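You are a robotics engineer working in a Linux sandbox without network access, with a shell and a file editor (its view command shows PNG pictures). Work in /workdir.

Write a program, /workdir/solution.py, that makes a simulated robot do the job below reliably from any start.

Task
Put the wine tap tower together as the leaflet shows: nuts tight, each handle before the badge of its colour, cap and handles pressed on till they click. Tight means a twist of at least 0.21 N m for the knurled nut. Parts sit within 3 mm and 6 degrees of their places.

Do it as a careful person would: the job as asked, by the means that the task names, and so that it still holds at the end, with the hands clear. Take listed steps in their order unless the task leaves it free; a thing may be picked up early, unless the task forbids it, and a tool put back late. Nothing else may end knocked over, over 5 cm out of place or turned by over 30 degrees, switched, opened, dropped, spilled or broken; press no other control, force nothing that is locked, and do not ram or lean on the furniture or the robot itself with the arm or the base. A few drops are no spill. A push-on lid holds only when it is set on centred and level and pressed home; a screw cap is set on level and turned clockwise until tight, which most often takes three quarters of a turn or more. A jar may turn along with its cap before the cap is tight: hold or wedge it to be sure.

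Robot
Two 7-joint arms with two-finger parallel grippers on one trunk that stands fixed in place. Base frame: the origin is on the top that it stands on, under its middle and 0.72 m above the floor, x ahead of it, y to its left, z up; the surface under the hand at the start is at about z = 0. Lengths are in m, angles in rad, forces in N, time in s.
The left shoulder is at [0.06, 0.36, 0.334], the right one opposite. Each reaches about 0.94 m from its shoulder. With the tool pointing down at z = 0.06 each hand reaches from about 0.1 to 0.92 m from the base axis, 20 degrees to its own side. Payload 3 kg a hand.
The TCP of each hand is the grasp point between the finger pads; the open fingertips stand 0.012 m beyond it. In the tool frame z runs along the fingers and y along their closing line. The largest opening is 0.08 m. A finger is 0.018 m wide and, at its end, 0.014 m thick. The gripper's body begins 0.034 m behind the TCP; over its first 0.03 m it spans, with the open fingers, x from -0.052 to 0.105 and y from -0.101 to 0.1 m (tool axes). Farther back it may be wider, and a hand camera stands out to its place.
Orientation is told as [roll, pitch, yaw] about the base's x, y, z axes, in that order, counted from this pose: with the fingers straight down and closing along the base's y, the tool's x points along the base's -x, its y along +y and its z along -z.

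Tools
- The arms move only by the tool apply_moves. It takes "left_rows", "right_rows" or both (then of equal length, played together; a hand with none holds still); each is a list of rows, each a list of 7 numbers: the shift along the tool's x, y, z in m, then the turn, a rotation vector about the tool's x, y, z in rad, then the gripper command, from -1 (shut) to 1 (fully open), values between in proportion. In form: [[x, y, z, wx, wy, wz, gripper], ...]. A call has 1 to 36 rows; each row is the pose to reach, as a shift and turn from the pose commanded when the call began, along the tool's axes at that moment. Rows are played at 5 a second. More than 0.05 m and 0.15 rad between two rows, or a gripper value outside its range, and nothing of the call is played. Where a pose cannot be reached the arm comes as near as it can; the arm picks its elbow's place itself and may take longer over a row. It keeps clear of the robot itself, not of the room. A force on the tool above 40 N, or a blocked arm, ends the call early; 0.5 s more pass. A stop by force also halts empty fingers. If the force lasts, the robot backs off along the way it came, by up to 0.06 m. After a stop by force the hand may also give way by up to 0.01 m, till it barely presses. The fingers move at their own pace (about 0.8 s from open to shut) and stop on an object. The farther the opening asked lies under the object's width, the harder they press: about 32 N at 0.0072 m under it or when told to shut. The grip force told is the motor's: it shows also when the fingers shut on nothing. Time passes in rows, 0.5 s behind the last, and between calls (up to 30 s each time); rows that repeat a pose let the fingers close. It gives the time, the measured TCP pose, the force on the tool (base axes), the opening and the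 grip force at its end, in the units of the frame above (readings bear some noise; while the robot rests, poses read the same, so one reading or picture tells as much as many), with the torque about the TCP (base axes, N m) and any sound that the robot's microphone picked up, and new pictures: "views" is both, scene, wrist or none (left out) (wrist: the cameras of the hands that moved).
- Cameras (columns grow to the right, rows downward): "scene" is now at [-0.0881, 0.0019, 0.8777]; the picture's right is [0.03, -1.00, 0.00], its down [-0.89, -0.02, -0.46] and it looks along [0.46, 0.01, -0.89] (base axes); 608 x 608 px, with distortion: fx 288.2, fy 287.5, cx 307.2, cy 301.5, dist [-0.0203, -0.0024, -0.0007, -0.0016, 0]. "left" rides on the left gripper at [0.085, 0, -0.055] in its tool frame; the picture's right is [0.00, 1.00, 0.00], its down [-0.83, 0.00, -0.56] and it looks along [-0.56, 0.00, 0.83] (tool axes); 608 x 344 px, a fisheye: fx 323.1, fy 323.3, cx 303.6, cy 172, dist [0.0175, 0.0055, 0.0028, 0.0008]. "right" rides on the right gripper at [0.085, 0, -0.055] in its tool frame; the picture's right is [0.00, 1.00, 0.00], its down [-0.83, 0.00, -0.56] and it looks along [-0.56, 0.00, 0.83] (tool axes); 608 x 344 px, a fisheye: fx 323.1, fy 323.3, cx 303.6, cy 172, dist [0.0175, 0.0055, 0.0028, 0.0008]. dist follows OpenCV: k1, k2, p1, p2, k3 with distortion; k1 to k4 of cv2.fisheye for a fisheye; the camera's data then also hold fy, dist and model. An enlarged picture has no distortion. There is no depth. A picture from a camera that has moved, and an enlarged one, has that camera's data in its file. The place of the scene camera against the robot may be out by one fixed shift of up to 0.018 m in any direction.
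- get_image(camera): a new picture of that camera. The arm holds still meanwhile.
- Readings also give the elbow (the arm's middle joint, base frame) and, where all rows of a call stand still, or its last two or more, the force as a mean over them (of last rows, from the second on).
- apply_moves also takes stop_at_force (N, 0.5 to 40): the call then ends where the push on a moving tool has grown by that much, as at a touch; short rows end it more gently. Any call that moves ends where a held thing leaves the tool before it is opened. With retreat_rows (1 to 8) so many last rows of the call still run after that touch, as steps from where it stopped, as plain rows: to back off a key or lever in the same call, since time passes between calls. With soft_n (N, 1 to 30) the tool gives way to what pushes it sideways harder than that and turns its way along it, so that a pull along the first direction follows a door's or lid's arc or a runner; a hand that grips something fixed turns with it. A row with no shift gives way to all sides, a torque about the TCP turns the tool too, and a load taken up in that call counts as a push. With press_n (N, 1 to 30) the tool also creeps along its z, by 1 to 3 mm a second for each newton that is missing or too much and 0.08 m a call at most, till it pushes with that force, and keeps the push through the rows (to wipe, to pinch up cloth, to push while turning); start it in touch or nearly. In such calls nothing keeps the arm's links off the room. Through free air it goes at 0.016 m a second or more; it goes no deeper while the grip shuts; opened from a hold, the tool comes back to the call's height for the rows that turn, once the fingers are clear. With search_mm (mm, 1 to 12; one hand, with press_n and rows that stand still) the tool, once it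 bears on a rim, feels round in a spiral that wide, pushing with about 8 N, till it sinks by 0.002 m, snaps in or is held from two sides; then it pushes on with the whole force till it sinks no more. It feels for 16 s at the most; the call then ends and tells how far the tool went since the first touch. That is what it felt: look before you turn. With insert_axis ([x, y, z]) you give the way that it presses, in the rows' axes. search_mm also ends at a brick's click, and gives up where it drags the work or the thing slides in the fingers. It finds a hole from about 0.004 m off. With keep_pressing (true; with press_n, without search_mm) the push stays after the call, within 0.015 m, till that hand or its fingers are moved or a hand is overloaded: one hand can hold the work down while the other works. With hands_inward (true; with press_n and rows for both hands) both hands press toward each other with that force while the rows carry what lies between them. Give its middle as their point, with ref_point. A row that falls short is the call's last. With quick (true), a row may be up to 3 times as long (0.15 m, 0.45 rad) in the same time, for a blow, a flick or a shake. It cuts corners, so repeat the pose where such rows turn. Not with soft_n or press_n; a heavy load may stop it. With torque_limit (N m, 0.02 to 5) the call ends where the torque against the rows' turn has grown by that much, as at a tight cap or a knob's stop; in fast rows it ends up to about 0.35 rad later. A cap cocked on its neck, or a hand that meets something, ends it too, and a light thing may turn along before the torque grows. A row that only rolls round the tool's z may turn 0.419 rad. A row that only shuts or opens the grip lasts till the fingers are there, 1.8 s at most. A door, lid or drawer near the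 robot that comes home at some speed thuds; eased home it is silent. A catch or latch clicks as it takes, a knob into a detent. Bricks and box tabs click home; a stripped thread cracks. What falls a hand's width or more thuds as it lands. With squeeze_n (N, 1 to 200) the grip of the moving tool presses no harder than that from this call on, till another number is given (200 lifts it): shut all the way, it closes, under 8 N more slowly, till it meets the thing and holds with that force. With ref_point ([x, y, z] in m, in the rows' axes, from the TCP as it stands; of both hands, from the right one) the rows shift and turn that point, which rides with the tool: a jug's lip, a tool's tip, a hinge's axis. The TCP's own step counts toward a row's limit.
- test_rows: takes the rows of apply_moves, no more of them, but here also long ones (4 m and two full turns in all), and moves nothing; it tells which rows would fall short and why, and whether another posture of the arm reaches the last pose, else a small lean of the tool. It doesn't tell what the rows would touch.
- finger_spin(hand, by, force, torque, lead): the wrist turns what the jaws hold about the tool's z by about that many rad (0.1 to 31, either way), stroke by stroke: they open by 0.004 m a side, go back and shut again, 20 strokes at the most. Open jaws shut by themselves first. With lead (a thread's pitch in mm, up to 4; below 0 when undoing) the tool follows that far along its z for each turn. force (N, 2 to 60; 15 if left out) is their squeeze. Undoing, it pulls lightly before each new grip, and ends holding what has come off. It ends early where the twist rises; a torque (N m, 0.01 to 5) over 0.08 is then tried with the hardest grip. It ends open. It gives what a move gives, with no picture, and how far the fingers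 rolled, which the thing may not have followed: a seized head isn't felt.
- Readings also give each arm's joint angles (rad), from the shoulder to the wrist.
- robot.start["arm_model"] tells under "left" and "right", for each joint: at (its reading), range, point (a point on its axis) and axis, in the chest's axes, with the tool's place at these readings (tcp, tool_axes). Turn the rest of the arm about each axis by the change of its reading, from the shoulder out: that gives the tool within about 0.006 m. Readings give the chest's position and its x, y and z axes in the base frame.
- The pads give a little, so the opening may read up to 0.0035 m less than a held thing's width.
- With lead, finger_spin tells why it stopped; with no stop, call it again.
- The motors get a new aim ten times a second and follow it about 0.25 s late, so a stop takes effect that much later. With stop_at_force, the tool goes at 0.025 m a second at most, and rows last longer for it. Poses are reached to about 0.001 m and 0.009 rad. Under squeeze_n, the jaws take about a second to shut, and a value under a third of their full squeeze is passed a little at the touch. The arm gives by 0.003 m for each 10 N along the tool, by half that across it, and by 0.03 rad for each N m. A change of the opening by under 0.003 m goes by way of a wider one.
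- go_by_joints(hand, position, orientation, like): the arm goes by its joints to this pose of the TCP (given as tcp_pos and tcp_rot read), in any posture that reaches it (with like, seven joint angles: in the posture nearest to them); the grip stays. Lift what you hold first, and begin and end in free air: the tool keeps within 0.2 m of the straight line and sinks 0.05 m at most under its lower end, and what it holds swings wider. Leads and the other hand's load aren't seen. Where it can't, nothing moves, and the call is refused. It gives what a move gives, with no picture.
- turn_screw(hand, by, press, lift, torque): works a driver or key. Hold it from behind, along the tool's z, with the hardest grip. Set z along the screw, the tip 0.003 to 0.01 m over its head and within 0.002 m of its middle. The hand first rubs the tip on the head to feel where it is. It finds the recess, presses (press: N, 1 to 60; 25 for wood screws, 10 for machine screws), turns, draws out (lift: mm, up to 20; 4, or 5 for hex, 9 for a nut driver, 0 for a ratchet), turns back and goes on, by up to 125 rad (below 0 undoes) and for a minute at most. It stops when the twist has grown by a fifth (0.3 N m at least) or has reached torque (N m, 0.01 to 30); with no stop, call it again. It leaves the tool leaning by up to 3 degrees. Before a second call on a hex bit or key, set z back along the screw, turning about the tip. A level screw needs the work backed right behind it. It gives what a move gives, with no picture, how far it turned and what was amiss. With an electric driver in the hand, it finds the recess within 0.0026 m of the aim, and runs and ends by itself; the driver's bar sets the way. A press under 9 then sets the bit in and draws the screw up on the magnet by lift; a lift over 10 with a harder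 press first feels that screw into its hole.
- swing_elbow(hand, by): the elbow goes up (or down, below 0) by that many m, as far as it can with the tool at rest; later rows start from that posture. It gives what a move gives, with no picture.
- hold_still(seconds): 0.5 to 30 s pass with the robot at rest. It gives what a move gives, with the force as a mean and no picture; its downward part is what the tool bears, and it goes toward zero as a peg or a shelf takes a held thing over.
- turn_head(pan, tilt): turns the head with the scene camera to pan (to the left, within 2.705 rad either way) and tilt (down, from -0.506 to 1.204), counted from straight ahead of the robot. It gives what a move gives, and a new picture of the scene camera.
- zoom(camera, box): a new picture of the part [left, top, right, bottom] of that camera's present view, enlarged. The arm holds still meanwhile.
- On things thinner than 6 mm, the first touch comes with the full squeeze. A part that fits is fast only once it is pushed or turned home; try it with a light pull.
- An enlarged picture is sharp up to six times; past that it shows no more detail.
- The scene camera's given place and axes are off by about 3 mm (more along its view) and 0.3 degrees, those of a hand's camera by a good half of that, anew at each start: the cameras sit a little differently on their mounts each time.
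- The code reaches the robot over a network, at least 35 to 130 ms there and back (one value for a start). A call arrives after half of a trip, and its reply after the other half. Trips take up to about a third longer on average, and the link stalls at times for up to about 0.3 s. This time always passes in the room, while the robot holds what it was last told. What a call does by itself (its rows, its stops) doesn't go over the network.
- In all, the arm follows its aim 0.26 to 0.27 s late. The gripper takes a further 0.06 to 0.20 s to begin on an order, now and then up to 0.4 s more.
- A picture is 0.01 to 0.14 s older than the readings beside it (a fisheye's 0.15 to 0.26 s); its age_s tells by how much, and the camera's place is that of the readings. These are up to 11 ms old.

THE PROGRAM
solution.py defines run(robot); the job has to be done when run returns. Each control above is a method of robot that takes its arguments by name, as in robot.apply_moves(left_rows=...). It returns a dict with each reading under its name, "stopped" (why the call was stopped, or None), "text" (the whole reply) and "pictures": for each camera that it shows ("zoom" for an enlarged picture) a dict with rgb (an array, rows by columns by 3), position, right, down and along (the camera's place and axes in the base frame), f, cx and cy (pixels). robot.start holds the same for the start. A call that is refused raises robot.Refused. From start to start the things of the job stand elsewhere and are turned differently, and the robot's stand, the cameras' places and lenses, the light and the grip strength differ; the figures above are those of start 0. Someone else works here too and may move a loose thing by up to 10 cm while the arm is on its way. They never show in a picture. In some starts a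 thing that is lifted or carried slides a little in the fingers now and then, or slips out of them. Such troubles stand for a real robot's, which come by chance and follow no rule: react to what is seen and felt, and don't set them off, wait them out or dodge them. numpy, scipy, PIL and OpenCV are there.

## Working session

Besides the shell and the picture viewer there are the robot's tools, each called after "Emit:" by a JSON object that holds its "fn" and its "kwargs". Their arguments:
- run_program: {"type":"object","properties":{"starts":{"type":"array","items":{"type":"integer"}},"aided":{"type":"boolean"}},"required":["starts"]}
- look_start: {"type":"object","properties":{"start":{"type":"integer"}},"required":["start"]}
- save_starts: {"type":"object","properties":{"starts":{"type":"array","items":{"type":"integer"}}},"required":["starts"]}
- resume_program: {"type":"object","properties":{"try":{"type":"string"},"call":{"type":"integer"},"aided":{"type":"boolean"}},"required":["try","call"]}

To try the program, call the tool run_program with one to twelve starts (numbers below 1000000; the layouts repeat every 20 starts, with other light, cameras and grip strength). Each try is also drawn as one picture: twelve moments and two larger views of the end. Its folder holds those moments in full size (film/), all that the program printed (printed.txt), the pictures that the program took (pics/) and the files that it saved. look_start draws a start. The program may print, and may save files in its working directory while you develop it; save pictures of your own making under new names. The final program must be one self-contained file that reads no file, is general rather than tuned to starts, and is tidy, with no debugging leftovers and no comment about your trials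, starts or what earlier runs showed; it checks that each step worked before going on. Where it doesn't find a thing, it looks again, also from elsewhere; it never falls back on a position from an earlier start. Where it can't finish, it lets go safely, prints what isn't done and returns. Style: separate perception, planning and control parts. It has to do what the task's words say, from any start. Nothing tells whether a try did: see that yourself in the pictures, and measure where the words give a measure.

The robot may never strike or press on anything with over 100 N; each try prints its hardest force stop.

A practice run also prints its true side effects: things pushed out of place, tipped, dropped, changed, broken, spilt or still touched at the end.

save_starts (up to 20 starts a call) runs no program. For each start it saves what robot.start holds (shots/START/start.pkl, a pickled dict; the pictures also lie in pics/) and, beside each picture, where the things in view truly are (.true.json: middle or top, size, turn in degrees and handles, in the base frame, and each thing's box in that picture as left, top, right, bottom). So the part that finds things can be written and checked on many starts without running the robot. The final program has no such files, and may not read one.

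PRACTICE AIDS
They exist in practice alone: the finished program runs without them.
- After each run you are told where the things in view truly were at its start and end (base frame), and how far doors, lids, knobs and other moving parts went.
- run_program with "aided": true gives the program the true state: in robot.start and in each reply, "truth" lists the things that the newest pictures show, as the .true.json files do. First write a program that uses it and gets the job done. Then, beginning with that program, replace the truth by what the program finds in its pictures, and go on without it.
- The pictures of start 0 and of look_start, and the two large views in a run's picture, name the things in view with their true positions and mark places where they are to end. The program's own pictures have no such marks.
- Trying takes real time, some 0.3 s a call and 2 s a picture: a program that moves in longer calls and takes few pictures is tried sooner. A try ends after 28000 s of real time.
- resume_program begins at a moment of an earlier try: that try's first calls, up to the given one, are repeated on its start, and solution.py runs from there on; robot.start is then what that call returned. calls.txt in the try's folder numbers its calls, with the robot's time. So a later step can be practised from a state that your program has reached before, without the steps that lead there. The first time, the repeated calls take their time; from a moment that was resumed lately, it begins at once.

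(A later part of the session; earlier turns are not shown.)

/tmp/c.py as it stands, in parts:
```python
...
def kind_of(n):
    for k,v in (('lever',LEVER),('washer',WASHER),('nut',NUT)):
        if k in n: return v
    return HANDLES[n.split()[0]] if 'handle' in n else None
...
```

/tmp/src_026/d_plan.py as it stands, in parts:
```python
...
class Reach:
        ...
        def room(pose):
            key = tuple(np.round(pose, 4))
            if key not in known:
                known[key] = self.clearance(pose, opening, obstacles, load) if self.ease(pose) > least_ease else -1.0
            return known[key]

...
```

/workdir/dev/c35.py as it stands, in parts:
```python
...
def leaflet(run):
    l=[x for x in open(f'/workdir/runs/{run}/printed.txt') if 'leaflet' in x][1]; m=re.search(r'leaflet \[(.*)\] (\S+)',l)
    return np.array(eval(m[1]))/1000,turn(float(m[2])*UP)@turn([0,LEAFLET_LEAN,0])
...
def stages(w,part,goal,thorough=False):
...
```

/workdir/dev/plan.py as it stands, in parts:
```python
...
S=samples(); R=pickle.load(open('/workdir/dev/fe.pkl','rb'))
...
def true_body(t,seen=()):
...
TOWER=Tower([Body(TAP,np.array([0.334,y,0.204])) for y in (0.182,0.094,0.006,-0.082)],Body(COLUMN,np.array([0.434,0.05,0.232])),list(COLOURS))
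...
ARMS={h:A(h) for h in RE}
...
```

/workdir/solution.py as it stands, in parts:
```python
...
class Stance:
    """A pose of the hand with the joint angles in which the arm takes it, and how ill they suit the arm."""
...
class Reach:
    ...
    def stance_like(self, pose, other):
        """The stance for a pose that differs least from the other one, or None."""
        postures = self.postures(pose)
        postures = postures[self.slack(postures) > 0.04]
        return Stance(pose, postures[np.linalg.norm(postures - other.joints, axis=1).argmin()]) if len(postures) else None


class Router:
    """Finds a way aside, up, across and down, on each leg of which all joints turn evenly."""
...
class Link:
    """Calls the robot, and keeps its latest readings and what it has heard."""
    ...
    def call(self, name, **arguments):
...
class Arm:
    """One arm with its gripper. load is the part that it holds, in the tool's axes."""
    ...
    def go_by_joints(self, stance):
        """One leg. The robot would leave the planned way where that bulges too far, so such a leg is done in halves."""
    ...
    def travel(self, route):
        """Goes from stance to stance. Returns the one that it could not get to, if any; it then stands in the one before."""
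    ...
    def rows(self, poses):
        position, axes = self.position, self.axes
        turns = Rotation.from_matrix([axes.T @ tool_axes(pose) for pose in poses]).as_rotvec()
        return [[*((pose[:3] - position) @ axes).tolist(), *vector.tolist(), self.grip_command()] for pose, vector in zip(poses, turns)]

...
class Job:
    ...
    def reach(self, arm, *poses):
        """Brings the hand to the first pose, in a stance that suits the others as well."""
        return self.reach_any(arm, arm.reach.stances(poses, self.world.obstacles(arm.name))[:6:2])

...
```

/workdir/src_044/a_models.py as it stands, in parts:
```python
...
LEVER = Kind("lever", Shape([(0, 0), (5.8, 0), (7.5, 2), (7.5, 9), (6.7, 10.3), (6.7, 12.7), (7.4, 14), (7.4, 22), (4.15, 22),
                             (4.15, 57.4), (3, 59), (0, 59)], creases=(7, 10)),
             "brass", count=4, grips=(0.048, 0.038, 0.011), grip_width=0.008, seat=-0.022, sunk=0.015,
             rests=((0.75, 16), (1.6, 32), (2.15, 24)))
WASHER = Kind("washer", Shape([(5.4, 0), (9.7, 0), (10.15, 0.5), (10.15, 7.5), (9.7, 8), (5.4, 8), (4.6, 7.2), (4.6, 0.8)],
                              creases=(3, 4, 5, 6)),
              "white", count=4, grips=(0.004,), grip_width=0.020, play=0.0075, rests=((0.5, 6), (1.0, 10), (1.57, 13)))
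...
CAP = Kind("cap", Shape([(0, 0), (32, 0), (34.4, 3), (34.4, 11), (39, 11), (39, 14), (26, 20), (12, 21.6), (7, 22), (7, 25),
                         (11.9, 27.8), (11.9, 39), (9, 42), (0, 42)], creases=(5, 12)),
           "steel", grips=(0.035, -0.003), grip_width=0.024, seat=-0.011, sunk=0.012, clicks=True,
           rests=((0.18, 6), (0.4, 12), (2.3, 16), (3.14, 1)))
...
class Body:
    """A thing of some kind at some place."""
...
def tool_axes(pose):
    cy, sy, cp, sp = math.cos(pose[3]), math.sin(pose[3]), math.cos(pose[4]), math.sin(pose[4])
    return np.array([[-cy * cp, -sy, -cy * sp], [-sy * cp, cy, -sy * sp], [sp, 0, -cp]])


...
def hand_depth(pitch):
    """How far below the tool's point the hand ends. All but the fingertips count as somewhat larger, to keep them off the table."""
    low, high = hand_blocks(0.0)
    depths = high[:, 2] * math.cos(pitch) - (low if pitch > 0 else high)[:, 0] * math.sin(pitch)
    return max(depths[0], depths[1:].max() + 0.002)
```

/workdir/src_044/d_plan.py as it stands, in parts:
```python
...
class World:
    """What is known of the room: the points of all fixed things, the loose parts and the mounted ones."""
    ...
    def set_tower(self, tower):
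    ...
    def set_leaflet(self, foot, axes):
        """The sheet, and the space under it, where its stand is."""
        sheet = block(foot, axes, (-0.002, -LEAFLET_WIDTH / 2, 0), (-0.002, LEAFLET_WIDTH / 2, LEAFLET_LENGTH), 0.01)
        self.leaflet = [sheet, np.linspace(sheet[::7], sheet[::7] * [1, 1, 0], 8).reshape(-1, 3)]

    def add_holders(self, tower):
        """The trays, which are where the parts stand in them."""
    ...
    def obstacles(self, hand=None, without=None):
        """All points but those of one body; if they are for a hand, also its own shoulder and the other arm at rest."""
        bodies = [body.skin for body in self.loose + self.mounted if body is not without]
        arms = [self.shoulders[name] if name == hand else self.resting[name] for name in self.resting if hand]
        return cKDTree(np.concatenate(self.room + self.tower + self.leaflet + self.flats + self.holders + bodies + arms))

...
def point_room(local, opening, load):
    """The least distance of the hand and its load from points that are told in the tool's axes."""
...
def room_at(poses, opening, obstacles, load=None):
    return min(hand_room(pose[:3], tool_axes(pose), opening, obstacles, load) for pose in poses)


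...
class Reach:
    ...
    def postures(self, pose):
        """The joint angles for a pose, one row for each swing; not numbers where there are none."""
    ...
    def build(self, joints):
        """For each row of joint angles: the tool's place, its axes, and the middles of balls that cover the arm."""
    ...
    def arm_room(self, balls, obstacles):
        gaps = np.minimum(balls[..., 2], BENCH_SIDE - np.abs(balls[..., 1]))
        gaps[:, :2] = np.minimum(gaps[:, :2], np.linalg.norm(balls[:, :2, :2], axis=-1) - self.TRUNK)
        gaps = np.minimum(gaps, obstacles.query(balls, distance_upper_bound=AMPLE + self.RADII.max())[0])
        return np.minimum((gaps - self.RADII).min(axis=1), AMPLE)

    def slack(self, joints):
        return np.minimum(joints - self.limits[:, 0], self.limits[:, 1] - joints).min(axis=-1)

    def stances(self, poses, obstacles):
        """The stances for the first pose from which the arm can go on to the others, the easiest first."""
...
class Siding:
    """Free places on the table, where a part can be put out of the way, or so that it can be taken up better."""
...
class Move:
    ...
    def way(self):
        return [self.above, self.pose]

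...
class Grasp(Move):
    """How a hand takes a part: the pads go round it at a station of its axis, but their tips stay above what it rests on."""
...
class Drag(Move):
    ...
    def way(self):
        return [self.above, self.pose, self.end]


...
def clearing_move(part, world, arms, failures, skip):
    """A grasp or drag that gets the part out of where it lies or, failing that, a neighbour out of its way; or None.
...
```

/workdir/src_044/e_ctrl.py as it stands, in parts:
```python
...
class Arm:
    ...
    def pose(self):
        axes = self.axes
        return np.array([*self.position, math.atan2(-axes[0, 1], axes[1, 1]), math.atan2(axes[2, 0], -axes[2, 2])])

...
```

```bash
cd /workdir && sed -n 458,700p src/d_plan.py; python3 - <<'E'
L=[l.split() for l in open('/workdir/runs/044_start138/calls.txt')]
ab={'go_by_joints':'g','apply_moves':'a','zoom':'z','test_rows':'t','hold_still':'H','turn_head':'h'}
s=''
for l in L[520:]:
    n=int(l[0])
    if n%20==1: s+=f'\n{n} {l[1]} '
    s+=ab.get(l[3],'?')
print(s)
E
```

```text
class Siding:
    """Free places on the table, where a part can be put out of the way, or so that it can be taken up better."""

    def __init__(self, world, near):
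        self.places = world.free_places(near)
        self.arms = [(reach, world.obstacles(hand)) for hand, reach in world.reaches.items()]

    @staticmethod
    def allows(kind, skew):
        return not kind.long or skew < 0.7 or skew > Grasp.ENDWISE

    @staticmethod
    def unrest(load, pitch):
        """How far the load is, at this pitch, from the attitude that it is to have: upright, unless it is long and would topple."""
        part = from_hand(load, np.zeros(3), tool_axes([0, 0, 0, 0, pitch])).facing(UP)
        if hand_depth(pitch) > max(0.018, 0.002 - part.lowest):
            return math.inf
        stands = not load.kind.long or load.kind.clicks and part.tilt < 0.02
        return part.tilt if stands else 0.2 + abs(part.tilt - math.pi / 2)

    def best_pitch(self, load):
        pitches = [np.clip(upright_pitch(load), -0.65, 1.05), *np.linspace(-0.65, 1.05, 18)]
        return min(pitches, key=lambda pitch: self.unrest(load, pitch) + 0.1 * abs(pitch))

    def cost(self, grasp):
        return 2 * self.unrest(grasp.load, self.best_pitch(grasp.load)) + 2 * min(grasp.skew, 1.3 - grasp.skew)

    def handy(self, place, axis):
        """Whether some hand will be able to take a long part from behind when it lies there."""
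        pose = np.array([*(place + 0.02 * unit(axis * [1, 1, 0]) + 0.016 * UP), math.atan2(axis[1], axis[0]), 0.45])
        return any(room_at([pose], 0.03, obstacles) > SNUG and reach.stances([pose], obstacles) for reach, obstacles in self.arms)

    def choices(self, load, yaw):
        """Ways down, each with its cost."""
        pose = np.array([0, 0, 0, yaw, self.best_pitch(load)])
        part = from_hand(load, np.zeros(3), tool_axes(pose))
        for rank, place in enumerate(self.places):
            down = shifted(pose, place - [*part.middle[:2], min(part.lowest, -hand_depth(pose[4]))])
            awkward = part.kind.long and part.tilt > 0.1 and not self.handy(place, part.axis)
            cramped = max(0.0, 0.22 - place[0])
            yield [shifted(down, 0.04 * UP), down], 0.25 * rank + 2 * awkward + 15 * cramped


def goal_stances(load, opening, goal, reach, obstacles, near):
    """The stances from which the hand can put its load into a seat or siding and let go; the best first, and yaws near that one."""
    options = []
    for yaw in [near, *YAWS]:
        for way, cost in goal.choices(load, yaw):
            room = room_at(way, opening, obstacles)
            for stance in reach.stances([way[0], way[-1]], obstacles)[:1] if room > SNUG else ():
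                options.append((cost + stance.strain + 0.1 * abs(wrapped(yaw - near)) + 0.1 * abs(yaw) + 100 * max(0.0, 0.008 - room), stance))
    return [stance for _, stance in sorted(options, key=lambda option: option[0])]


class Move:
    """What a hand is to do with a part. It comes to the pose from the one above it, with its fingers at the opening."""
    hand, cost = "", 0.0
    part = pose = above = opening = None

    @property
    def way(self):
        return [self.above, self.pose]

    def resembles(self, other):
        change = offset(self.pose, other.pose)
        return self.hand == other.hand and np.linalg.norm(change[:3]) < 0.015 and np.linalg.norm(change[3:] * [1, 2]) < 0.5


class Grasp(Move):
    """How a hand takes a part: the pads go round it at a station of its axis, but their tips stay above what it rests on."""

    APPROACHES = ("above", "slanting", "before", "behind")
    ENDWISE = 0.993     # the skew from which the pads meet the two ends of a part

    def __init__(self, part, station, yaw, pitch, cramped, approach):
        """cramped: with the fingers opened less, and not so deep. approach: from where the hand comes."""
        self.part, self.station, self.cramped, self.approach = part, station, cramped, approach
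        self.onward = []    # a route by which the part can be carried off
        self.pose = np.array([*part.at(station), yaw, pitch])
        axes = tool_axes(self.pose)
        self.pose[:3] -= 0.002 * axes[:, 2]
        self.pose[2] = max(self.pose[2], part.lowest + 0.001 + hand_depth(pitch)) + 0.0025 * cramped
        level = 0.04 * cross(UP, axes[:, 1])
        self.above = shifted(self.pose, {"above": max(0.036, part.highest + 0.026 - self.pose[2]) * UP, "slanting": -0.04 * axes[:, 2],
                                         "before": 0.005 * UP + level, "behind": 0.005 * UP - level}[approach])
        self.load = to_hand(part.facing(-axes[:, 2]), self.pose[:3], axes)
        self.skew = abs(self.load.axis[1])
        local = (part.skin - self.pose[:3]) @ axes
        x, y, z = local.T
        self.width = 2 * np.abs(y[(np.abs(x) < 0.0095) & (z < 0.012)]).max(initial=0)
        self.opening = self.width + (0.005 if cramped else part.kind.play)
        widest = 0.062 if self.skew > self.ENDWISE else 0.045
        holds = 0.006 < self.width < widest if station > 0 else 0.066 < self.width < 0.07 and self.load.axis[2] > 0.3
        self.fits = holds and point_room(local, 0.08, None) > 0.0025

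    def adapted(self, part):
        """The same grasp for the part as it is now known to lie."""
        swing = math.atan2(*part.axis[1::-1]) - math.atan2(*self.part.axis[1::-1]) if abs(part.axis[2]) < 0.8 else 0.0
        return Grasp(part, self.station, wrapped(self.pose[3] + swing), self.pose[4], self.cramped, self.approach)


def grasps(part, goal, obstacles, thorough):
    """The ways in which a hand has room to take the part for that goal; if the search is thorough, also cramped ones."""
    obstacles = cKDTree(obstacles.data[obstacles.query_ball_point(part.middle, 0.26)])
    yaws, pitches, stations = YAWS, np.arange(-4, 9) / 10, part.kind.grips[:1]
    if part.tilt > 0.1 or thorough:
        yaws = wrapped(math.atan2(part.axis[1], part.axis[0]) + np.linspace(0, 2 * math.pi, 64 if thorough else 48, endpoint=False))
        pitches, stations = np.arange(-0.9, 1.46, 0.05) if thorough else np.arange(-0.45, 0.9, 0.1), part.kind.grips
        pitches = [pitch for pitch in pitches if hand_depth(pitch) < max(0.019, part.highest - part.lowest - 0.005)]
    itself = cKDTree(part.skin)
    for station, yaw, pitch, cramped in grid(stations, yaws, pitches, range(1 + thorough)):
        skew = abs(cross(part.axis, [math.cos(yaw), math.sin(yaw), 0])[2])
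        if not goal.allows(part.kind, skew):
            continue
        if part.kind.long and skew > Grasp.ENDWISE:
            station = part.kind.shape.height / 2
        for approach in Grasp.APPROACHES[:1 if part.sunk else 4 if thorough else 2]:
            grasp = Grasp(part, station, yaw, pitch, cramped, approach)
            if not grasp.fits or room_at([grasp.pose], grasp.opening, obstacles) < SNUG or (cost := goal.cost(grasp)) == math.inf:
                break
            way = [grasp.pose, *between(grasp.pose, grasp.above, 0.012)]
            room = room_at(way, grasp.opening, obstacles)
            if room > SNUG and (approach == "above" or room_at(way[2:], grasp.opening, obstacles, grasp.load) > 0
                                and room_at(way, grasp.opening, itself) > 0):
                grasp.cost = (cost + 0.3 * abs(pitch) + 0.15 * abs(yaw) + 0.7 * cramped + 250 * max(0.0, 0.004 - room)
                              + 40 * max(0.0, 0.010 - room))
                yield grasp
                if not thorough:
                    break


class Drag(Move):
    """How a fingertip is set on a part, to draw it out of a place where no hand can take it."""

    def __init__(self, part, top, shift, yaw, pitch, side):
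        """side: how far the fingertip is from the tool's point, along the closing line."""
        self.part, self.opening = part, max(0.0, 2 * abs(side) - 0.014)
        self.pose = np.array([*(top - tool_axes([0, 0, 0, yaw, pitch]) @ [-0.009 * np.sign(pitch), side, 0.012]), yaw, pitch])
        self.above, self.end = shifted(self.pose, 0.005 * UP), shifted(self.pose, shift)

    @property
    def way(self):
        return [self.above, self.pose, self.end]


def ways_out(part, obstacles):
    """Shifts that bring the part more into the open, each with its gain; the best few. Nothing blocks them, and it doesn't roll."""
    points, outline = obstacles.data, part.skin[::3] * [1, 1, 0]
    level, tall = (cKDTree(points[(points[:, 2] > part.lowest + low) & (points[:, 2] < part.lowest + high)] * [1, 1, 0])
                   for low, high in ((0.001, 0.035), (0.035, 0.25)))

    def openness(shift):
        place = part.middle * [1, 1, 0] + shift
        return (min(np.mean(tall.query(place, k=400)[0]), 0.16) + min(level.query(outline + shift)[0].min(), 0.02)
                - 2 * max(0.0, abs(place[1]) + 0.12 - BENCH_SIDE) - 0.1 * np.linalg.norm(shift))

    least = min(0.002, level.query(outline)[0].min() - 0.001)
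    tracks = [list(takewhile(lambda shift: level.query(outline + shift)[0].min() > least, np.arange(1, 21)[:, None] * 0.005 * heading))
              for heading in headings(24, math.pi / 2) if abs(cross(part.axis, heading)[2]) < 0.6]
    tracks = [[(openness(shift) - openness(0 * UP), shift) for shift in track] for track in tracks if track]
    found = {way[0]: way for count in (5, 10, 20)
             for way in heapq.nlargest(6, (max(track[:count], key=itemgetter(0)) for track in tracks), key=itemgetter(0))}
    return [found[gain] for gain in sorted(found, reverse=True) if gain > 0.005]


def drags(part, obstacles, thorough):
    """The ways in which a hand has room to draw the part into the open. Tall or leaning parts would only be tipped over."""
    near, points = cKDTree(obstacles.data[obstacles.query_ball_point(part.middle, 0.34)]), part.skin
    ways = ways_out(part, obstacles) if part.highest - part.lowest < 0.036 else []
    step = 0.5 if thorough else 1.0
    for station in part.kind.grips if ways else ():
        top = np.array([*part.at(station)[:2], points[np.linalg.norm((points - part.at(station))[:, :2], axis=1) < 0.009, 2].max()])
        for yaw, pitch, side in grid(span(math.pi, step * math.pi / 20)[1:], np.arange(-0.7, 1.15, step * 0.1), span(0.047, step * 0.0235)):
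            start = Drag(part, top, 0 * UP, yaw, pitch, side)
            room = room_at([start.pose], start.opening, near)
            for gain, shift in ways if room > 0.002 and room_at([start.above], start.opening, near) > SNUG else ():
                drag = Drag(part, top, shift, yaw, pitch, side)
                least = min(room, room_at(between(drag.pose, drag.end, 0.015), drag.opening, near))
                drag.cost = 0.3 * abs(pitch) + 0.15 * abs(yaw) + 5 * abs(side) - 25 * gain + 200 * max(0.0, 0.006 - least)
                if least > 0.002:
                    yield drag
                    break


def easiest_first(moves, world, arms, failures):
    """The moves for each hand that can reach them, with its stance. An arm's strain is only worked out where it may matter."""
    obstacles = {hand: world.obstacles(hand) for hand in arms}
    queue = []
    for move, (hand, arm) in product(moves, arms.items()):
        option = copy(move)
        option.hand = hand
        option.cost += (2 * level_gap(move.part.middle, arm.reach.shoulder) + 4 * max(0.0, SURE - move.part.score)
                        + 2 * sum(map(option.resembles, failures)))
        heapq.heappush(queue, (option.cost, len(queue), option, None))
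    rejected = []
    while queue and len(rejected) < 30:
        cost, index, option, stance = heapq.heappop(queue)
        arm = arms[option.hand]
        if stance is None:
            for stance in arm.reach.stances(option.way, obstacles[option.hand])[:1]:
                heapq.heappush(queue, (cost + stance.strain, index, option, stance))
        elif sum(map(option.resembles, rejected)) < 3:
            if Router(arm.reach, option.opening, obstacles[option.hand]).route(arm.stance, stance):
                yield option, stance
            rejected.append(option)


def choose_grasp(parts, goal, world, arms, failures, thorough=False):
    """The best grasp with which to bring one of the parts to the goal, or None. failures: moves that did not work."""
    options = [grasp for part in parts for grasp in grasps(part, goal, world.obstacles(without=part), thorough)]
    for grasp, stance in easiest_first(options, world, arms, failures):
        reach, others = arms[grasp.hand].reach, world.obstacles(grasp.hand, without=grasp.part)
        router = Router(reach, grasp.width, others, grasp.load)
        for end in goal_stances(grasp.load, grasp.opening, goal, reach, others, grasp.pose[3])[:2]:
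            if route := router.route(stance, end):
                grasp.onward = [stance, *route]
                return grasp
    return None


def choose_drag(part, world, arms, failures, thorough=False):
    for drag, stance in easiest_first(drags(part, world.obstacles(without=part), thorough), world, arms, failures):
        reach = arms[drag.hand].reach
        lifted = reach.stance_like(drag.end + drag.above - drag.pose, stance)
        if lifted and Router(reach, drag.opening, world.obstacles(drag.hand, without=part)).route(lifted, reach.rest):
            return drag
    return None


def clearing_move(part, world, arms, failures, skip):
    """A grasp or drag that gets the part out of where it lies or, failing that, a neighbour out of its way; or None.

    skip: how many of these remedies are put last, since they have not helped.
    """
    siding = Siding(world, part.middle)
    neighbours = [other for other in world.loose if other is not part and level_gap(other.middle, part.middle) < 0.13]
    neighbours.sort(key=lambda other: level_gap(other.middle, part.middle) - other.tip[2])
    choices = [partial(choose_grasp, [part], siding), partial(choose_grasp, [part], siding, thorough=True), partial(choose_drag, part),
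               partial(choose_drag, part, thorough=True), *(partial(choose_grasp, [other], siding) for other in neighbours)]
    skip %= len(choices)
    return next(filter(None, (choice(world, arms, failures) for choice in choices[skip:] + choices[:skip])), None)



521 778.2 gggggggggzzgazgazggg
541 809.3 ggggggggzzgazgazggga
561 832.9 zgggggggggggggzzgggg
581 874.9 zzggggzzgggggggggggz
601 913.6 zgggggggggggzzgggggg
621 950.9 gggggzzgazgazggggggg
641 980.6 gggggzzgggggggggggzz
661 1016.8 gggggggggggzzggggzzg
681 1059.8 gggzzgggggggggggzzga
701 1092.7 zgazggggggggggggzzga
721 1124.2 zgazgggggggggggzzgaz
741 1155.6 gazggggggggggg
```

```bash
cd /workdir && ls -t dev | head -40 | tr '\n' ' '; ls runs/03*/k*_way.pkl | tail -8; grep -l "_way\|way.pkl" dev/*.py; grep -h "out of reach\|refused" runs/0[23]*/printed.txt | cut -c1-260 | sed 's/^\[[^]]*\]//' | sed 's/[0-9.-]\+/N/g' | sort | uniq -c | sort -rn | head; grep -n "def hand_blocks" -B2 -A22 src/*.py
```

```text
probe_twist.py yaws.py seq.py tbar.py gone.py t86.py twash.py t76.py std.py reg.py res2.sh unused.py res.sh lg2.sh force.py hook.py fe.py ws.py why3.py why2.py why.py sub.py sc.py ring.py pv.py plan.py nt.py leaf.py kv.py kin.py ih4.py ih3.py ih2.py ih.py hd.py hard.py fv.py fr.py fall.py e9.py runs/038_start86/k0952_way.pkl
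runs/038_start86/k0985_way.pkl
runs/038_start86/k1017_way.pkl
runs/038_start86/k1398_way.pkl
runs/038_start86/k1419_way.pkl
runs/038_start86/k1456_way.pkl
runs/038_start86/k1493_way.pkl
runs/038_start86/k1535_way.pkl
dev/hook.py
     11   go_by_joints was refused: it found no way there; nothing moved
      7     > left hand out of reach, approached as far as the arm can: row N (row N: the arm would meet the robot's body; short by N m and N rad)
      6 go_by_joints was refused: it found no way there; nothing moved
      3 <run_path>NTrouble: the left arm did not get through: out of reach
      3     raise Trouble(f"the {selfNname} arm did not get through: {stopped or 'out of reach'}")
      3     > right hand out of reach, approached as far as the arm can: row N (row N: the arm would meet the robot's body; short by N m and N rad)
      1   the right arm did not get through: out of reach
      1     > right hand out of reach, approached as far as the arm can: row N (row N: the arm would meet the other arm; short by N m and N rad)
src/a_models.py-321-
src/a_models.py-322-@lru_cache
src/a_models.py:323:def hand_blocks(opening):
src/a_models.py-324-    """The half of the hand with y above zero, in tool axes: lower corners and upper corners. The finger comes first."""
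src/a_models.py-325-    inner = opening / 2
src/a_models.py-326-    blocks = np.array([[(-0.009, inner, -0.007), (0.009, inner + 0.014, 0.012)],
src/a_models.py-327-                       [(-0.010, inner + 0.005, -0.016), (0.010, inner + 0.021, -0.007)],
src/a_models.py-328-                       [(-0.011, inner + 0.002, -0.034), (0.011, inner + 0.026, -0.016)],
src/a_models.py-329-                       [(-0.022, 0, -0.050), (0.022, 0.106, -0.031)],
src/a_models.py-330-                       [(-0.033, 0, -0.106), (0.033, 0.106, -0.050)],
src/a_models.py-331-                       [(-0.055, 0, -0.084), (-0.029, 0.019, -0.039)],
src/a_models.py-332-                       [(0.069, 0, -0.084), (0.111, 0.016, -0.042)],
src/a_models.py-333-                       [(0.028, 0, -0.097), (0.080, 0.010, -0.058)],
src/a_models.py-334-                       [(-0.046, 0, -0.150), (0.046, 0.032, -0.106)],
src/a_models.py-335-                       [(-0.035, 0, -0.150), (0.035, 0.058, -0.106)],
src/a_models.py-336-                       [(-0.026, 0, -0.138), (0.026, 0.092, -0.106)]])
src/a_models.py-337-    return blocks[:, 0], blocks[:, 1]
src/a_models.py-338-
src/a_models.py-339-
src/a_models.py-340-def hand_depth(pitch):
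src/a_models.py-341-    """How far below the tool's point the hand ends. All but the fingertips count as somewhat larger, to keep them off the table."""
src/a_models.py-342-    low, high = hand_blocks(0.0)
src/a_models.py-343-    depths = high[:, 2] * math.cos(pitch) - (low if pitch > 0 else high)[:, 0] * math.sin(pitch)
src/a_models.py-344-    return max(depths[0], depths[1:].max() + 0.002)
src/a_models.py-345-
```

```bash
cd /workdir && cat dev/t86.py dev/tbar.py | cut -c1-260; cat dev/res.sh dev/res2.sh | cut -c1-400; grep -n "^def _dump" -A2 dev/hook.py; cat dev/gone.py | head -20 | cut -c1-200
```

```text
import sys
exec(open('/workdir/dev/c35.py').read())
def world(run):
    w=World(RE,np.array([-0.088,0,0.878])); w.set_tower(TOWER); w.set_leaflet(*leaflet(run))
    w.loose=[true_body(t) for t in S[0]['before'] if kind_of(t['name'])]+[Body(CAP,np.array([0.402,-0.25,0.009]),sunk=CAP.sunk,score=1)]; w.add_holders(TOWER); return w
w=world('038_start86')
for f in ('k0494_surveyF9','k0675_surveyF16','k0710_surveyF18','k0710_surveyF19'):
    views,old,kinds,tr,truth,_=kl(f'/workdir/runs/038_start86/{f}.pkl')
    for v in views: v.screen_off(w.screens())
    r=find_parts(views,[WASHER],w.floor,as_fallen,None if tr is None else cKDTree(tr))
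    print(f,[(mm(b.middle),round(math.degrees(b.tilt)),round(float(b.score),2)) for b in r],len(old))
views,old,kinds,tr,truth,_=kl(f'/workdir/runs/038_start76/k0566_surveyF12.pkl')
w=world('038_start76')
part=find_parts(views,[LEVER],w.floor,as_fallen,cKDTree(tr))[0]
print(mm(part.middle),part.tilt,part.score)
w.loose=[b for b in w.loose if b.kind is not LEVER]+[part]
seat=seat_for(w,LEVER,3)
g=choose_grasp([part],seat,w,ARMS,[]); print(g and show(g))
m=clearing_move(part,w,ARMS,[],0); print(m and show(m))
exec(open('/workdir/dev/c35.py').read())
num=lambda s:np.array(s.split(),float)
bad,good=[],[]
for f in glob.glob('/workdir/runs/03[5678]_*/printed.txt'):
    for l in open(f):
        m=re.search(r'barred (\w+) \[(.*?)\] \[(.*?)\] from \[(.*?)\] \[(.*?)\]',l)
        if m and (num(m[2])[1]<-0.2 if m[1]=='left' else num(m[2])[1]>0.2) and num(m[2])[0]<0.33 and num(m[2])[2]<0.2:
            bad.append((m[1],num(m[2]),num(m[3]))); good.append((m[1],num(m[4]),num(m[5])))
def feats(h,p,j):
    r,o=RE[h],RE['left' if h=='right' else 'right']
    b=r.build(j[None])[2][0]
    d=cKDTree(o.skin_at_rest()).query(b)[0]-r.RADII
    ds=np.linalg.norm(b-o.shoulder,axis=1)-r.RADII
    seg=cKDTree(np.linspace(o.shoulder-[0,0.135,0],o.shoulder+[0,0.135,0],60)).query(b)[0]-r.RADII
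    seg2=cKDTree(np.linspace(o.shoulder-[0,0.07,0],o.shoulder+[0,0.07,0],60)).query(b)[0]-r.RADII
    tr=np.linalg.norm(b[:,:2],axis=1)-r.RADII
    return d.min(),d.argmin(),ds.min(),seg.min(),seg2.min(),tr[:2].min(),tr[2:].min()
for n,L in (('bad',bad),('good',good)):
    F=np.array([feats(*x) for x in L]); print(n,len(F)); print(np.percentile(F,[0,5,25,50,75,90,100],axis=0).T.round(3))
for p in ([0.243,-0.295,0.066,-0.4,-0.1],[0.243,-0.295,0.03,-0.4,-0.1],[0.244,-0.244,0.066,0,0.1],[0.244,-0.244,0.03,0,0.1],[0.27,-0.35,0.066,-0.4,-0.1]):
    w=World(RE,np.array([-0.088,0,0.878])); st=RE['left'].stances([np.array(p)],w.obstacles('left'))[0]; print(p,np.round(feats('left',p,st.joints),3))
#!/bin/bash
for d in /workdir/runs/$1_start*; do echo -n "== ${d##*start}: "; grep -E "FORCED|RESULT (FAIL|ok.*forced)|left the tool|END cpu|Error" $d/printed.txt | sed -E 's/^\[ *([0-9]+) +[0-9.]+\]/\1/; s/ +> stopped.*left the tool.*/ SLIP/' | tr '\n' ';' | sed -E 's/RESULT //g; s/ +/ /g; s/forced //g; s/FORCED/F/g; s/ handle//g; s/Hopeless//g'; echo; done
#!/bin/bash
for d in /workdir/runs/$1_start*; do echo -n "== ${d##*start}: done $(grep -c '^done' $d/printed.txt); "; grep -E "^  [a-z]|^stopped|END cpu|Error|> stopped|barred" $d/printed.txt | sed -E 's/^\[ *([0-9]+) +[0-9.]+\]/\1/; s/ +> stopped.*left the tool.*/ SLIP/; s/barred.*/barred/' | cut -c1-90 | tr '\n' ';' | sed -E 's/ +/ /g; s/the //g'; echo; done
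105:def _dump(tag,job,arm,*more):
106-    w=job.world; _save(tag,w.loose,w.mounted,[w.tower,w.leaflet,w.holders,w.flats,w.berths],arm.name,arm.pose,arm.stance.joints,arm.opening,arm.width,arm.load,[(s.pose,s.joints) for s in arm.trail],*more)
107-def _ra0(r,dt,job,arm,stances):
import cv2,glob,json,numpy as np,os,sys
ims=[]
for d in sorted(glob.glob(f'runs/{sys.argv[1]}_*')):
    calls=[l.split() for l in open(d+'/calls.txt')]
    names=[c[3] for c in calls]
    zs=sorted(glob.glob(d+'/pics/*_zoom.png'),key=lambda f:int(os.path.basename(f).split('_')[0]))
    zi=[i for i,n in enumerate(names) if n=='zoom']
    if len(zi)!=len(zs): print(d,len(zi),len(zs))
    for k,i in enumerate(zi):
        c=json.load(open(zs[k][:-3]+'json'))
        if c['position'][2]<0.2 and names[i+1]=='go_by_joints':
            print(d,calls[i],zs[k],c['position'])
            x=cv2.resize(cv2.imread(zs[k]),(400,400)); cv2.putText(x,d[-3:]+' '+calls[i][0],(5,20),0,0.7,(0,255,255),2); ims.append(x)
while len(ims)%3: ims.append(ims[0]*0)
cv2.imwrite('/tmp/m.png',np.vstack([np.hstack(ims[i:i+3]) for i in range(0,len(ims),3)]))
```

```bash
cd /workdir && export OMP_NUM_THREADS=1 OPENBLAS_NUM_THREADS=1; cat dev/c35.py | cut -c1-240; nproc; cat > dev/t138.py <<'E'
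import sys,time
exec(open('/workdir/dev/c35.py').read())
def world(run):
    w=World(RE,np.array([-0.088,0,0.878])); w.set_tower(TOWER); w.set_leaflet(*leaflet(run))
    w.loose=[true_body(t) for t in S[0]['before'] if kind_of(t['name'])]+[Body(CAP,np.array([0.402,-0.25,0.009]),sunk=CAP.sunk,score=1)]; w.add_holders(TOWER); return w
w=world('038_start86')
part=Body(WASHER,np.array([0.156,0.338,0.0]),score=0.9)
w.loose=[b for b in w.loose if b.kind not in (LEVER,WASHER,CAP)]+[part]
if __name__=='__main__':
  fails=[]
  for k in range(10):
    t=time.time(); m=clearing_move(part,w,ARMS,fails,k//2)
    if m is None: print(None); break
    own=cKDTree(np.concatenate(w.room[:2]))
    st=RE[m.hand].stances(m.way,w.obstacles(m.hand))[0]
    print(k,type(m).__name__,m.hand,m.pose.round(3),round(m.opening,3),(m.way[-1]-m.pose)[:2].round(3),'own room',round(point_room((own.data-m.pose[:3])@tool_axes(m.pose),m.opening,None),4),'arm',RE[m.hand].arm_room(RE[m.hand].build(st.joints[None])[2],cKDTree(np.concatenate([own.data,w.resting['left']]))).round(3),round(m.cost,2),f'{time.time()-t:.0f}s',flush=True)
    fails.append(m)
E
timeout 100 python3 dev/t138.py
```

```text
import sys,re; ARGS=sys.argv[1:]; sys.argv=['x','lib']
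exec(open('/workdir/dev/plan.py').read())
def leaflet(run):
    l=[x for x in open(f'/workdir/runs/{run}/printed.txt') if 'leaflet' in x][1]; m=re.search(r'leaflet \[(.*)\] (\S+)',l)
    return np.array(eval(m[1]))/1000,turn(float(m[2])*UP)@turn([0,LEAFLET_LEAN,0])
def case(run,call,kind,tap,keep=False,tag='surveyF'):
    w=World(RE,np.array([-0.088,0,0.878])); w.set_tower(TOWER); w.set_leaflet(*leaflet(run))
    first=S[0]['before']; cap=Body(CAP,np.array([0.402,-0.25,0.009]),sunk=CAP.sunk,score=1)
    w.loose=[true_body(t) for t in first if kind_of(t['name'])]+[cap]; w.add_holders(TOWER)
    fs=[f for f in sorted(glob.glob(f'/workdir/runs/{run}/k*{tag}*.pkl')) if call-40<int(os.path.basename(f)[1:5])<=call]
    found=[b for f in fs for b in (kl(f)[1] if tag!='again' else kl(f)[2:3]) if b.kind is kind and (kind is CAP or not any(o.kind is kind and np.linalg.norm(o.middle-b.middle)<0.004 for o in w.loose))]
    part=max(found,key=lambda b:b.score); part.sunk=0
    w.loose=[b for b in w.loose if not (b.kind is CAP or b.kind is kind and kind.count==1)]+[part]
    seat=seat_for(w,kind,tap)
    if kind is not CAP: w.mounted=w.mounted[:1]+[Body(LEVER,TOWER.taps[tap].foot+LEVER.seat*UP)]*(kind is not LEVER)
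    return w,part,seat
def stages(w,part,goal,thorough=False):
    for name,moves in (('grasps',list(grasps(part,goal,w.obstacles(without=part),thorough))),('drags',list(drags(part,w.obstacles(without=part),thorough)))):
        ok=[(h,m,st) for h in ARMS for ob in [w.obstacles(h)] for m in moves for st in ARMS[h].reach.stances(m.way,ob)[:1]]
        free=[(h,m) for h in ARMS for m in moves if ARMS[h].reach.stances(m.way,cKDTree([[9,9,9]]))]
        print(f'  {name} {len(moves)} kin {len(free)} stance {len(ok)} ways {len(ways_out(part,w.obstacles(without=part)))}')
        if moves: P=np.array([m.pose[3:] for m in moves]); print(f'    yaw {sorted(set(P[:,0].round(1).tolist()))} pitch {P[:,1].min():.2f}..{P[:,1].max():.2f}')
        for h,m,st in ok[::max(1,len(ok)//4)][:4]:
            m.hand=h; print('    '+show(m)+f' j {st.joints.round(1)} route {len((r:=Router(ARMS[h].reach,m.opening,w.obstacles(h))).route(ARMS[h].stance,st) or [])} {len(r.known)} {mm(r.ends[1][1])}')
1
0 Drag right [ 0.187  0.373  0.023 -0.707  0.7  ] 0.08 [ 0.018 -0.018] own room 0.0028 arm [0.015] 1.86 5s
1 Drag right [ 0.187  0.373  0.023 -0.707  0.7  ] 0.08 [ 0.018 -0.018] own room 0.0028 arm [0.015] 3.86 5s
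2 Drag right [ 0.187  0.373  0.023 -0.707  0.7  ] 0.08 [ 0.018 -0.018] own room 0.0028 arm [0.015] 5.86 4s
3 Drag right [ 0.187  0.373  0.023 -0.707  0.7  ] 0.08 [ 0.018 -0.018] own room 0.0028 arm [0.015] 7.86 4s
4 Drag right [ 0.187  0.373  0.023 -0.707  0.7  ] 0.08 [ 0.018 -0.018] own room 0.0028 arm [0.015] 9.86 4s
5 Drag right [ 0.187  0.373  0.023 -0.707  0.7  ] 0.08 [ 0.018 -0.018] own room 0.0028 arm [0.015] 11.86 4s
6 Drag right [ 0.187  0.373  0.023 -0.707  0.7  ] 0.08 [ 0.018 -0.018] own room 0.0028 arm [0.015] 13.86 3s
7 Drag right [ 0.187  0.373  0.023 -0.707  0.7  ] 0.08 [ 0.018 -0.018] own room 0.0028 arm [0.015] 15.86 3s
8 Drag right [ 0.187  0.373  0.023 -0.707  0.7  ] 0.08 [ 0.018 -0.018] own room 0.0028 arm [0.015] 17.86 5s
9 Drag right [ 0.187  0.373  0.023 -0.707  0.7  ] 0.08 [ 0.018 -0.018] own room 0.0028 arm [0.015] 19.86 5s
```

```bash
cd /workdir && ls runs/044_start138/pics | grep png | sort -n | tail -4 | tr '\n' ' '; python3 - <<'E'
import cv2,glob,os,numpy as np
zs=sorted(glob.glob('/workdir/runs/044_start138/pics/*_zoom.png'),key=lambda f:int(os.path.basename(f).split('_')[0]))
cv2.imwrite('/tmp/m.png',np.hstack([cv2.resize(cv2.imread(z),(520,520)) for z in (zs[-4],zs[-2],zs[-1])]))
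E
```

```text
828_zoom.png 829_zoom.png 832_zoom.png 835_zoom.png 
```

View /tmp/m.png

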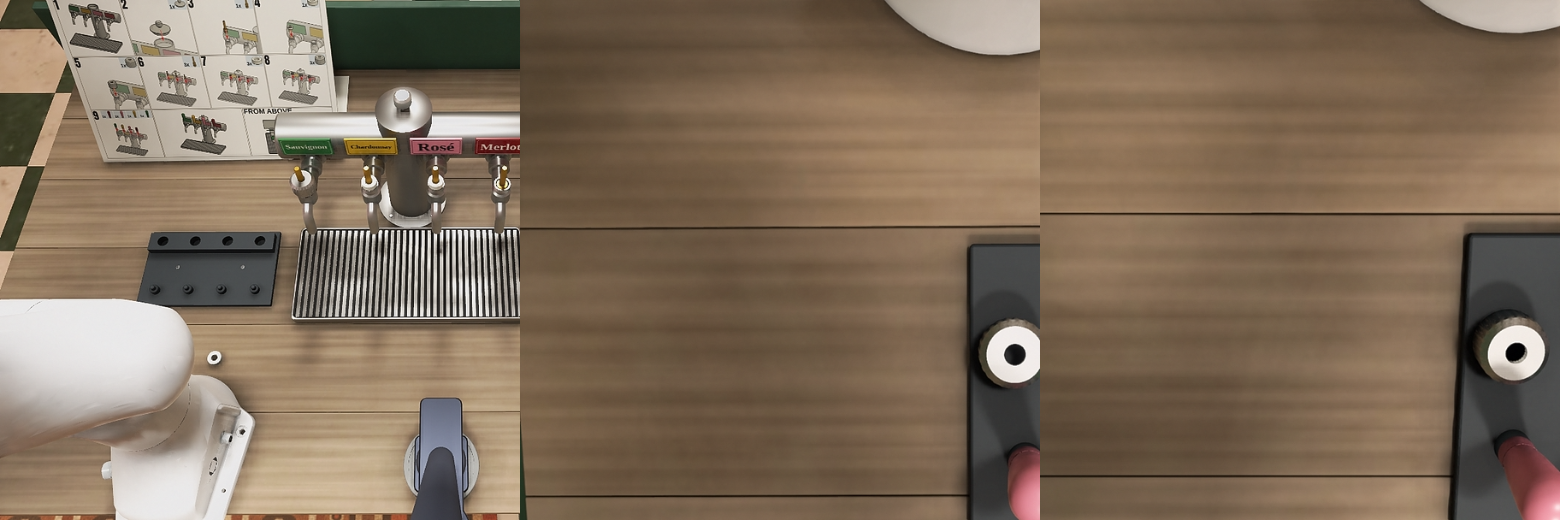

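```bash
cd /workdir && export OMP_NUM_THREADS=1 OPENBLAS_NUM_THREADS=1; cat > dev/t138b.py <<'E'
__name__='x'
exec(open('/workdir/dev/t138.py').read())
stages(w,part,Siding(w,part.middle),False)
r=RE['right']; ob=w.obstacles('right')
groups=dict(mount=w.room[0],pole=np.concatenate(w.room[2:4]),tower=np.concatenate(w.tower),rest=w.resting['left'],hold=np.concatenate(w.holders+w.flats),leaf=np.concatenate(w.leaflet))
T={k:cKDTree(v) for k,v in groups.items()}
for yaw in (2.0,2.4,2.9):
  for pitch in (0.2,0.4,0.6,0.8):
    g=Grasp(part,WASHER.grips[0],yaw,pitch,0,'slanting')
    P=r.postures(g.pose); sl=r.slack(P); ok=sl>0.04
    s=f'yaw {yaw} pitch {pitch} fits {g.fits} depth {hand_depth(pitch):.3f} hand '+str({k:round(room_at([g.pose],g.opening,t),3) for k,t in T.items() if k in('mount','hold')})+f' kin {ok.sum()}'
    if ok.any():
        B=r.build(P[ok])[2]; room=r.arm_room(B,ob); i=room.argmax()
        s+=' arm '+str({k:round(float(r.arm_room(B[i:i+1],t)[0]),3) for k,t in T.items()})
    print(s.replace('np.float64',''))
E
timeout 200 python3 dev/t138b.py; grep -n "^WASHER\|^NUT\|^LEVER\|^CAP\|^SNUG\|SNUG =\|AMPLE =\|^YAWS" src/*.py; grep -n "def tool_axes" -A8 src/a_models.py
```

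```text
0 Drag right [ 0.187  0.373  0.023 -0.707  0.7  ] 0.08 [ 0.018 -0.018] own room 0.0028 arm [0.015] 1.86 4s
1 Drag right [ 0.187  0.373  0.023 -0.707  0.7  ] 0.08 [ 0.018 -0.018] own room 0.0028 arm [0.015] 3.86 5s
2 Drag right [ 0.187  0.373  0.023 -0.707  0.7  ] 0.08 [ 0.018 -0.018] own room 0.0028 arm [0.015] 5.86 4s
3 Drag right [ 0.187  0.373  0.023 -0.707  0.7  ] 0.08 [ 0.018 -0.018] own room 0.0028 arm [0.015] 7.86 4s
4 Drag right [ 0.187  0.373  0.023 -0.707  0.7  ] 0.08 [ 0.018 -0.018] own room 0.0028 arm [0.015] 9.86 4s
5 Drag right [ 0.187  0.373  0.023 -0.707  0.7  ] 0.08 [ 0.018 -0.018] own room 0.0028 arm [0.015] 11.86 4s
6 Drag right [ 0.187  0.373  0.023 -0.707  0.7  ] 0.08 [ 0.018 -0.018] own room 0.0028 arm [0.015] 13.86 3s
7 Drag right [ 0.187  0.373  0.023 -0.707  0.7  ] 0.08 [ 0.018 -0.018] own room 0.0028 arm [0.015] 15.86 3s
8 Drag right [ 0.187  0.373  0.023 -0.707  0.7  ] 0.08 [ 0.018 -0.018] own room 0.0028 arm [0.015] 17.86 5s
9 Drag right [ 0.187  0.373  0.023 -0.707  0.7  ] 0.08 [ 0.018 -0.018] own room 0.0028 arm [0.015] 19.86 5s
  grasps 0 kin 0 stance 0 ways 18
  drags 1 kin 1 stance 0 ways 18
    yaw [-0.8] pitch 0.70..0.70
yaw 2.0 pitch 0.2 fits True depth 0.014 hand {'mount': 0.0, 'hold': (0.004)} kin 13 arm {'mount': -0.045, 'pole': 0.04, 'tower': 0.04, 'rest': -0.016, 'hold': 0.04, 'leaf': 0.04}
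yaw 2.0 pitch 0.4 fits True depth 0.015 hand {'mount': 0.0, 'hold': (0.004)} kin 9 arm {'mount': -0.054, 'pole': -0.044, 'tower': -0.044, 'rest': -0.044, 'hold': -0.044, 'leaf': -0.044}
yaw 2.0 pitch 0.6 fits True depth 0.015 hand {'mount': 0.0, 'hold': (0.004)} kin 0
yaw 2.0 pitch 0.8 fits True depth 0.015 hand {'mount': 0.0, 'hold': (0.004)} kin 0
yaw 2.4 pitch 0.2 fits True depth 0.014 hand {'mount': 0.0, 'hold': (0.004)} kin 13 arm {'mount': -0.039, 'pole': 0.02, 'tower': 0.02, 'rest': -0.017, 'hold': 0.02, 'leaf': 0.02}
yaw 2.4 pitch 0.4 fits True depth 0.015 hand {'mount': 0.0, 'hold': (0.004)} kin 11 arm {'mount': -0.046, 'pole': -0.037, 'tower': -0.037, 'rest': -0.037, 'hold': -0.037, 'leaf': -0.037}
yaw 2.4 pitch 0.6 fits True depth 0.015 hand {'mount': 0.0, 'hold': (0.004)} kin 8 arm {'mount': -0.084, 'pole': -0.084, 'tower': -0.084, 'rest': -0.084, 'hold': -0.084, 'leaf': -0.084}
yaw 2.4 pitch 0.8 fits True depth 0.015 hand {'mount': 0.0, 'hold': (0.004)} kin 0
yaw 2.9 pitch 0.2 fits True depth 0.014 hand {'mount': 0.0, 'hold': (0.004)} kin 15 arm {'mount': -0.032, 'pole': 0.04, 'tower': 0.04, 'rest': -0.022, 'hold': 0.04, 'leaf': 0.04}
yaw 2.9 pitch 0.4 fits True depth 0.015 hand {'mount': 0.0, 'hold': (0.004)} kin 15 arm {'mount': -0.047, 'pole': 0.04, 'tower': 0.04, 'rest': -0.024, 'hold': 0.04, 'leaf': 0.04}
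yaw 2.9 pitch 0.6 fits True depth 0.015 hand {'mount': 0.0, 'hold': (0.004)} kin 13 arm {'mount': -0.038, 'pole': 0.04, 'tower': 0.04, 'rest': -0.007, 'hold': 0.04, 'leaf': 0.04}
yaw 2.9 pitch 0.8 fits True depth 0.015 hand {'mount': 0.0, 'hold': (0.004)} kin 12 arm {'mount': -0.04, 'pole': -0.023, 'tower': -0.023, 'rest': -0.023, 'hold': -0.023, 'leaf': -0.023}
src/a_models.py:199:LEVER = Kind("lever", Shape([(0, 0), (5.8, 0), (7.5, 2), (7.5, 9), (6.7, 10.3), (6.7, 12.7), (7.4, 14), (7.4, 22), (4.15, 22),
src/a_models.py:203:WASHER = Kind("washer", Shape([(5.4, 0), (9.7, 0), (10.15, 0.5), (10.15, 7.5), (9.7, 8), (5.4, 8), (4.6, 7.2), (4.6, 0.8)],
src/a_models.py:206:NUT = Kind("nut", Shape([(11.3, 0), (15, 0), (16, 1), (16, 19), (13, 22), (4.95, 22), (4.95, 19), (11.3, 19)],
src/a_models.py:210:CAP = Kind("cap", Shape([(0, 0), (32, 0), (34.4, 3), (34.4, 11), (39, 11), (39, 14), (26, 20), (12, 21.6), (7, 22), (7, 25),
src/d_plan.py:27:SNUG, AMPLE = 0.0008, 0.04              # the least room that will do, and the most that is measured
src/d_plan.py:180:YAWS = span(3.0, 0.2)
308:def tool_axes(pose):
309-    cy, sy, cp, sp = math.cos(pose[3]), math.sin(pose[3]), math.cos(pose[4]), math.sin(pose[4])
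310-    return np.array([[-cy * cp, -sy, -cy * sp], [-sy * cp, cy, -sy * sp], [sp, 0, -cp]])
311-
312-
313-def shifted(pose, shift):
314-    return pose + [*shift, 0, 0]
315-
316-
```

```bash
cd /workdir && export OMP_NUM_THREADS=1 OPENBLAS_NUM_THREADS=1; sed -i "s/^if __name__=='__main__':/if 'go' in ARGS:/" dev/t138.py; cat > dev/t138c.py <<'E'
exec(open('/workdir/dev/t138.py').read())
r=RE['right']; ob=w.obstacles('right')
st=r.stances([np.array([0.23,0.34,0.08,-0.6,0.7])],ob)[0]
route=Router(r,0.08,ob).route(r.rest,st)
R=[(s.pose.round(4).tolist(),s.joints.round(4).tolist()) for s in route]
src=open('/workdir/final_044.py').read()+f'''
ROUTE={R}
def run(robot):
    import pickle,re
    link=Link(robot); arm=Arm(link,'right')
    print(arm.travel([Stance(np.array(p),np.array(j)) for p,j in ROUTE]),arm.pose.round(3))
    out=[]
    cases=[(yaw,pitch) for yaw in (-1.0,-0.7,-0.35,0.0,0.35) for pitch in (0.7,0.9)]+[(yaw,pitch) for yaw in (2.3,2.8) for pitch in (-0.3,-0.45)]
    for yaw,pitch in cases:
        for y in (0.29,0.338,0.38):
            poses=[np.array([0.24,y,0.03,a,b]) for a,b in zip(np.linspace(-0.6,yaw,4),np.linspace(0.7,pitch,4))]
            poses+=[np.array([x,y,0.023,yaw,pitch]) for x in np.arange(0.24,0.118,-0.004)]
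            t=link.call('test_rows',right_rows=arm.rows(poses))['text']
            out.append((poses,t))
            if len(out)<3: print(t[:700])
    pickle.dump(out,open('probe.pkl','wb'))
    st=arm.reach.stance_like(np.array([0.187,0.373,0.028,-0.707,0.7]),arm.stance)
    try: print(arm.go_by_joints(st),arm.pose)
    except Trouble as t: print(t)
'''
open('/workdir/solution.py','w').write(src); print(len(R))
E
timeout 200 python3 dev/t138c.py
```

```text
2
```

Emit:
{"fn": "resume_program", "kwargs": {"try": "044_start138", "call": 2}}

```text
start 138: the program ran to its end; ended at 13 s after 46 calls; force stops 0; side effects: none; picture: runs/045_start138/film.png
truly, at the start (base frame, m): brass lever middle [0.344, 0.448, 0.038], turned -90.0 degrees; nylon washer middle [0.3, 0.416, 0.012], turned -81.0 degrees; brass lever middle [0.344, 0.396, 0.038], turned -90.0 degrees; nylon washer middle [0.3, 0.363, 0.012], turned -92.0 degrees; brass lever middle [0.344, 0.344, 0.038], turned -90.0 degrees; nylon washer middle [0.264, 0.344, 0.02], turned -90.0 degrees; brass lever middle [0.344, 0.292, 0.038], turned -90.0 degrees; nylon washer middle [0.308, 0.304, 0.012], turned -76.0 degrees; knurled nut middle [0.242, -0.189, 0.019], turned -87.0 degrees; green handle middle [0.324, -0.296, 0.048], turned -90.0 degrees; knurled nut middle [0.268, -0.241, 0.019], turned -88.0 degrees; yellow handle middle [0.324, -0.192, 0.048], turned -90.0 degrees; knurled nut middle [0.244, -0.296, 0.019], turned -90.0 degrees; pink handle middle [0.324, -0.348, 0.048], turned -90.0 degrees; knurled nut middle [0.27, -0.355, 0.019], turned -66.0 degrees; red handle middle [0.324, -0.244, 0.048], turned -90.0 degrees
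truly, at the end (base frame, m): brass lever middle [0.344, 0.448, 0.038], turned -90.0 degrees; nylon washer middle [0.3, 0.416, 0.012], turned -81.0 degrees; brass lever middle [0.344, 0.396, 0.038], turned -90.0 degrees; nylon washer middle [0.3, 0.363, 0.012], turned -92.0 degrees; brass lever middle [0.344, 0.344, 0.038], turned -90.0 degrees; nylon washer middle [0.264, 0.344, 0.02], turned -90.0 degrees; brass lever middle [0.344, 0.292, 0.038], turned -90.0 degrees; nylon washer middle [0.308, 0.304, 0.012], turned -76.0 degrees; knurled nut middle [0.242, -0.189, 0.019], turned -87.0 degrees; green handle middle [0.324, -0.296, 0.048], turned -90.0 degrees; knurled nut middle [0.268, -0.241, 0.019], turned -88.0 degrees; yellow handle middle [0.324, -0.192, 0.048], turned -90.0 degrees; knurled nut middle [0.244, -0.296, 0.019], turned -90.0 degrees; pink handle middle [0.324, -0.348, 0.048], turned -90.0 degrees; knurled nut middle [0.27, -0.355, 0.019], turned -66.0 degrees; red handle middle [0.324, -0.244, 0.048], turned -90.0 degrees
None [ 0.23   0.34   0.08  -0.602  0.702]
right hand would fall short: row 19, 20, 21, 22, 23, 24, 25, 26, 27, 28, 29, 30, 31, 32, 33, 34, 35 (row 19: the arm would meet the robot's body; short by 0.003 m and 0.0 rad; no clear posture reaches the last pose from here)
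right hand would fall short: row 16, 17, 18, 19, 20, 21, 22, 23, 24, 25, 26, 27, 28, 29, 30, 31, 32, 33, 34, 35 (row 16: the arm would meet the robot's body; short by 0.004 m and 0.0 rad; no clear posture reaches the last pose from here)
go_by_joints was refused: it found no way there; nothing moved
```

```bash
cd /workdir && cp solution.py dev/probe_mount.py; cp final_044.py solution.py; ls runs | tail -2
```

```text
044_start147
045_start138
```

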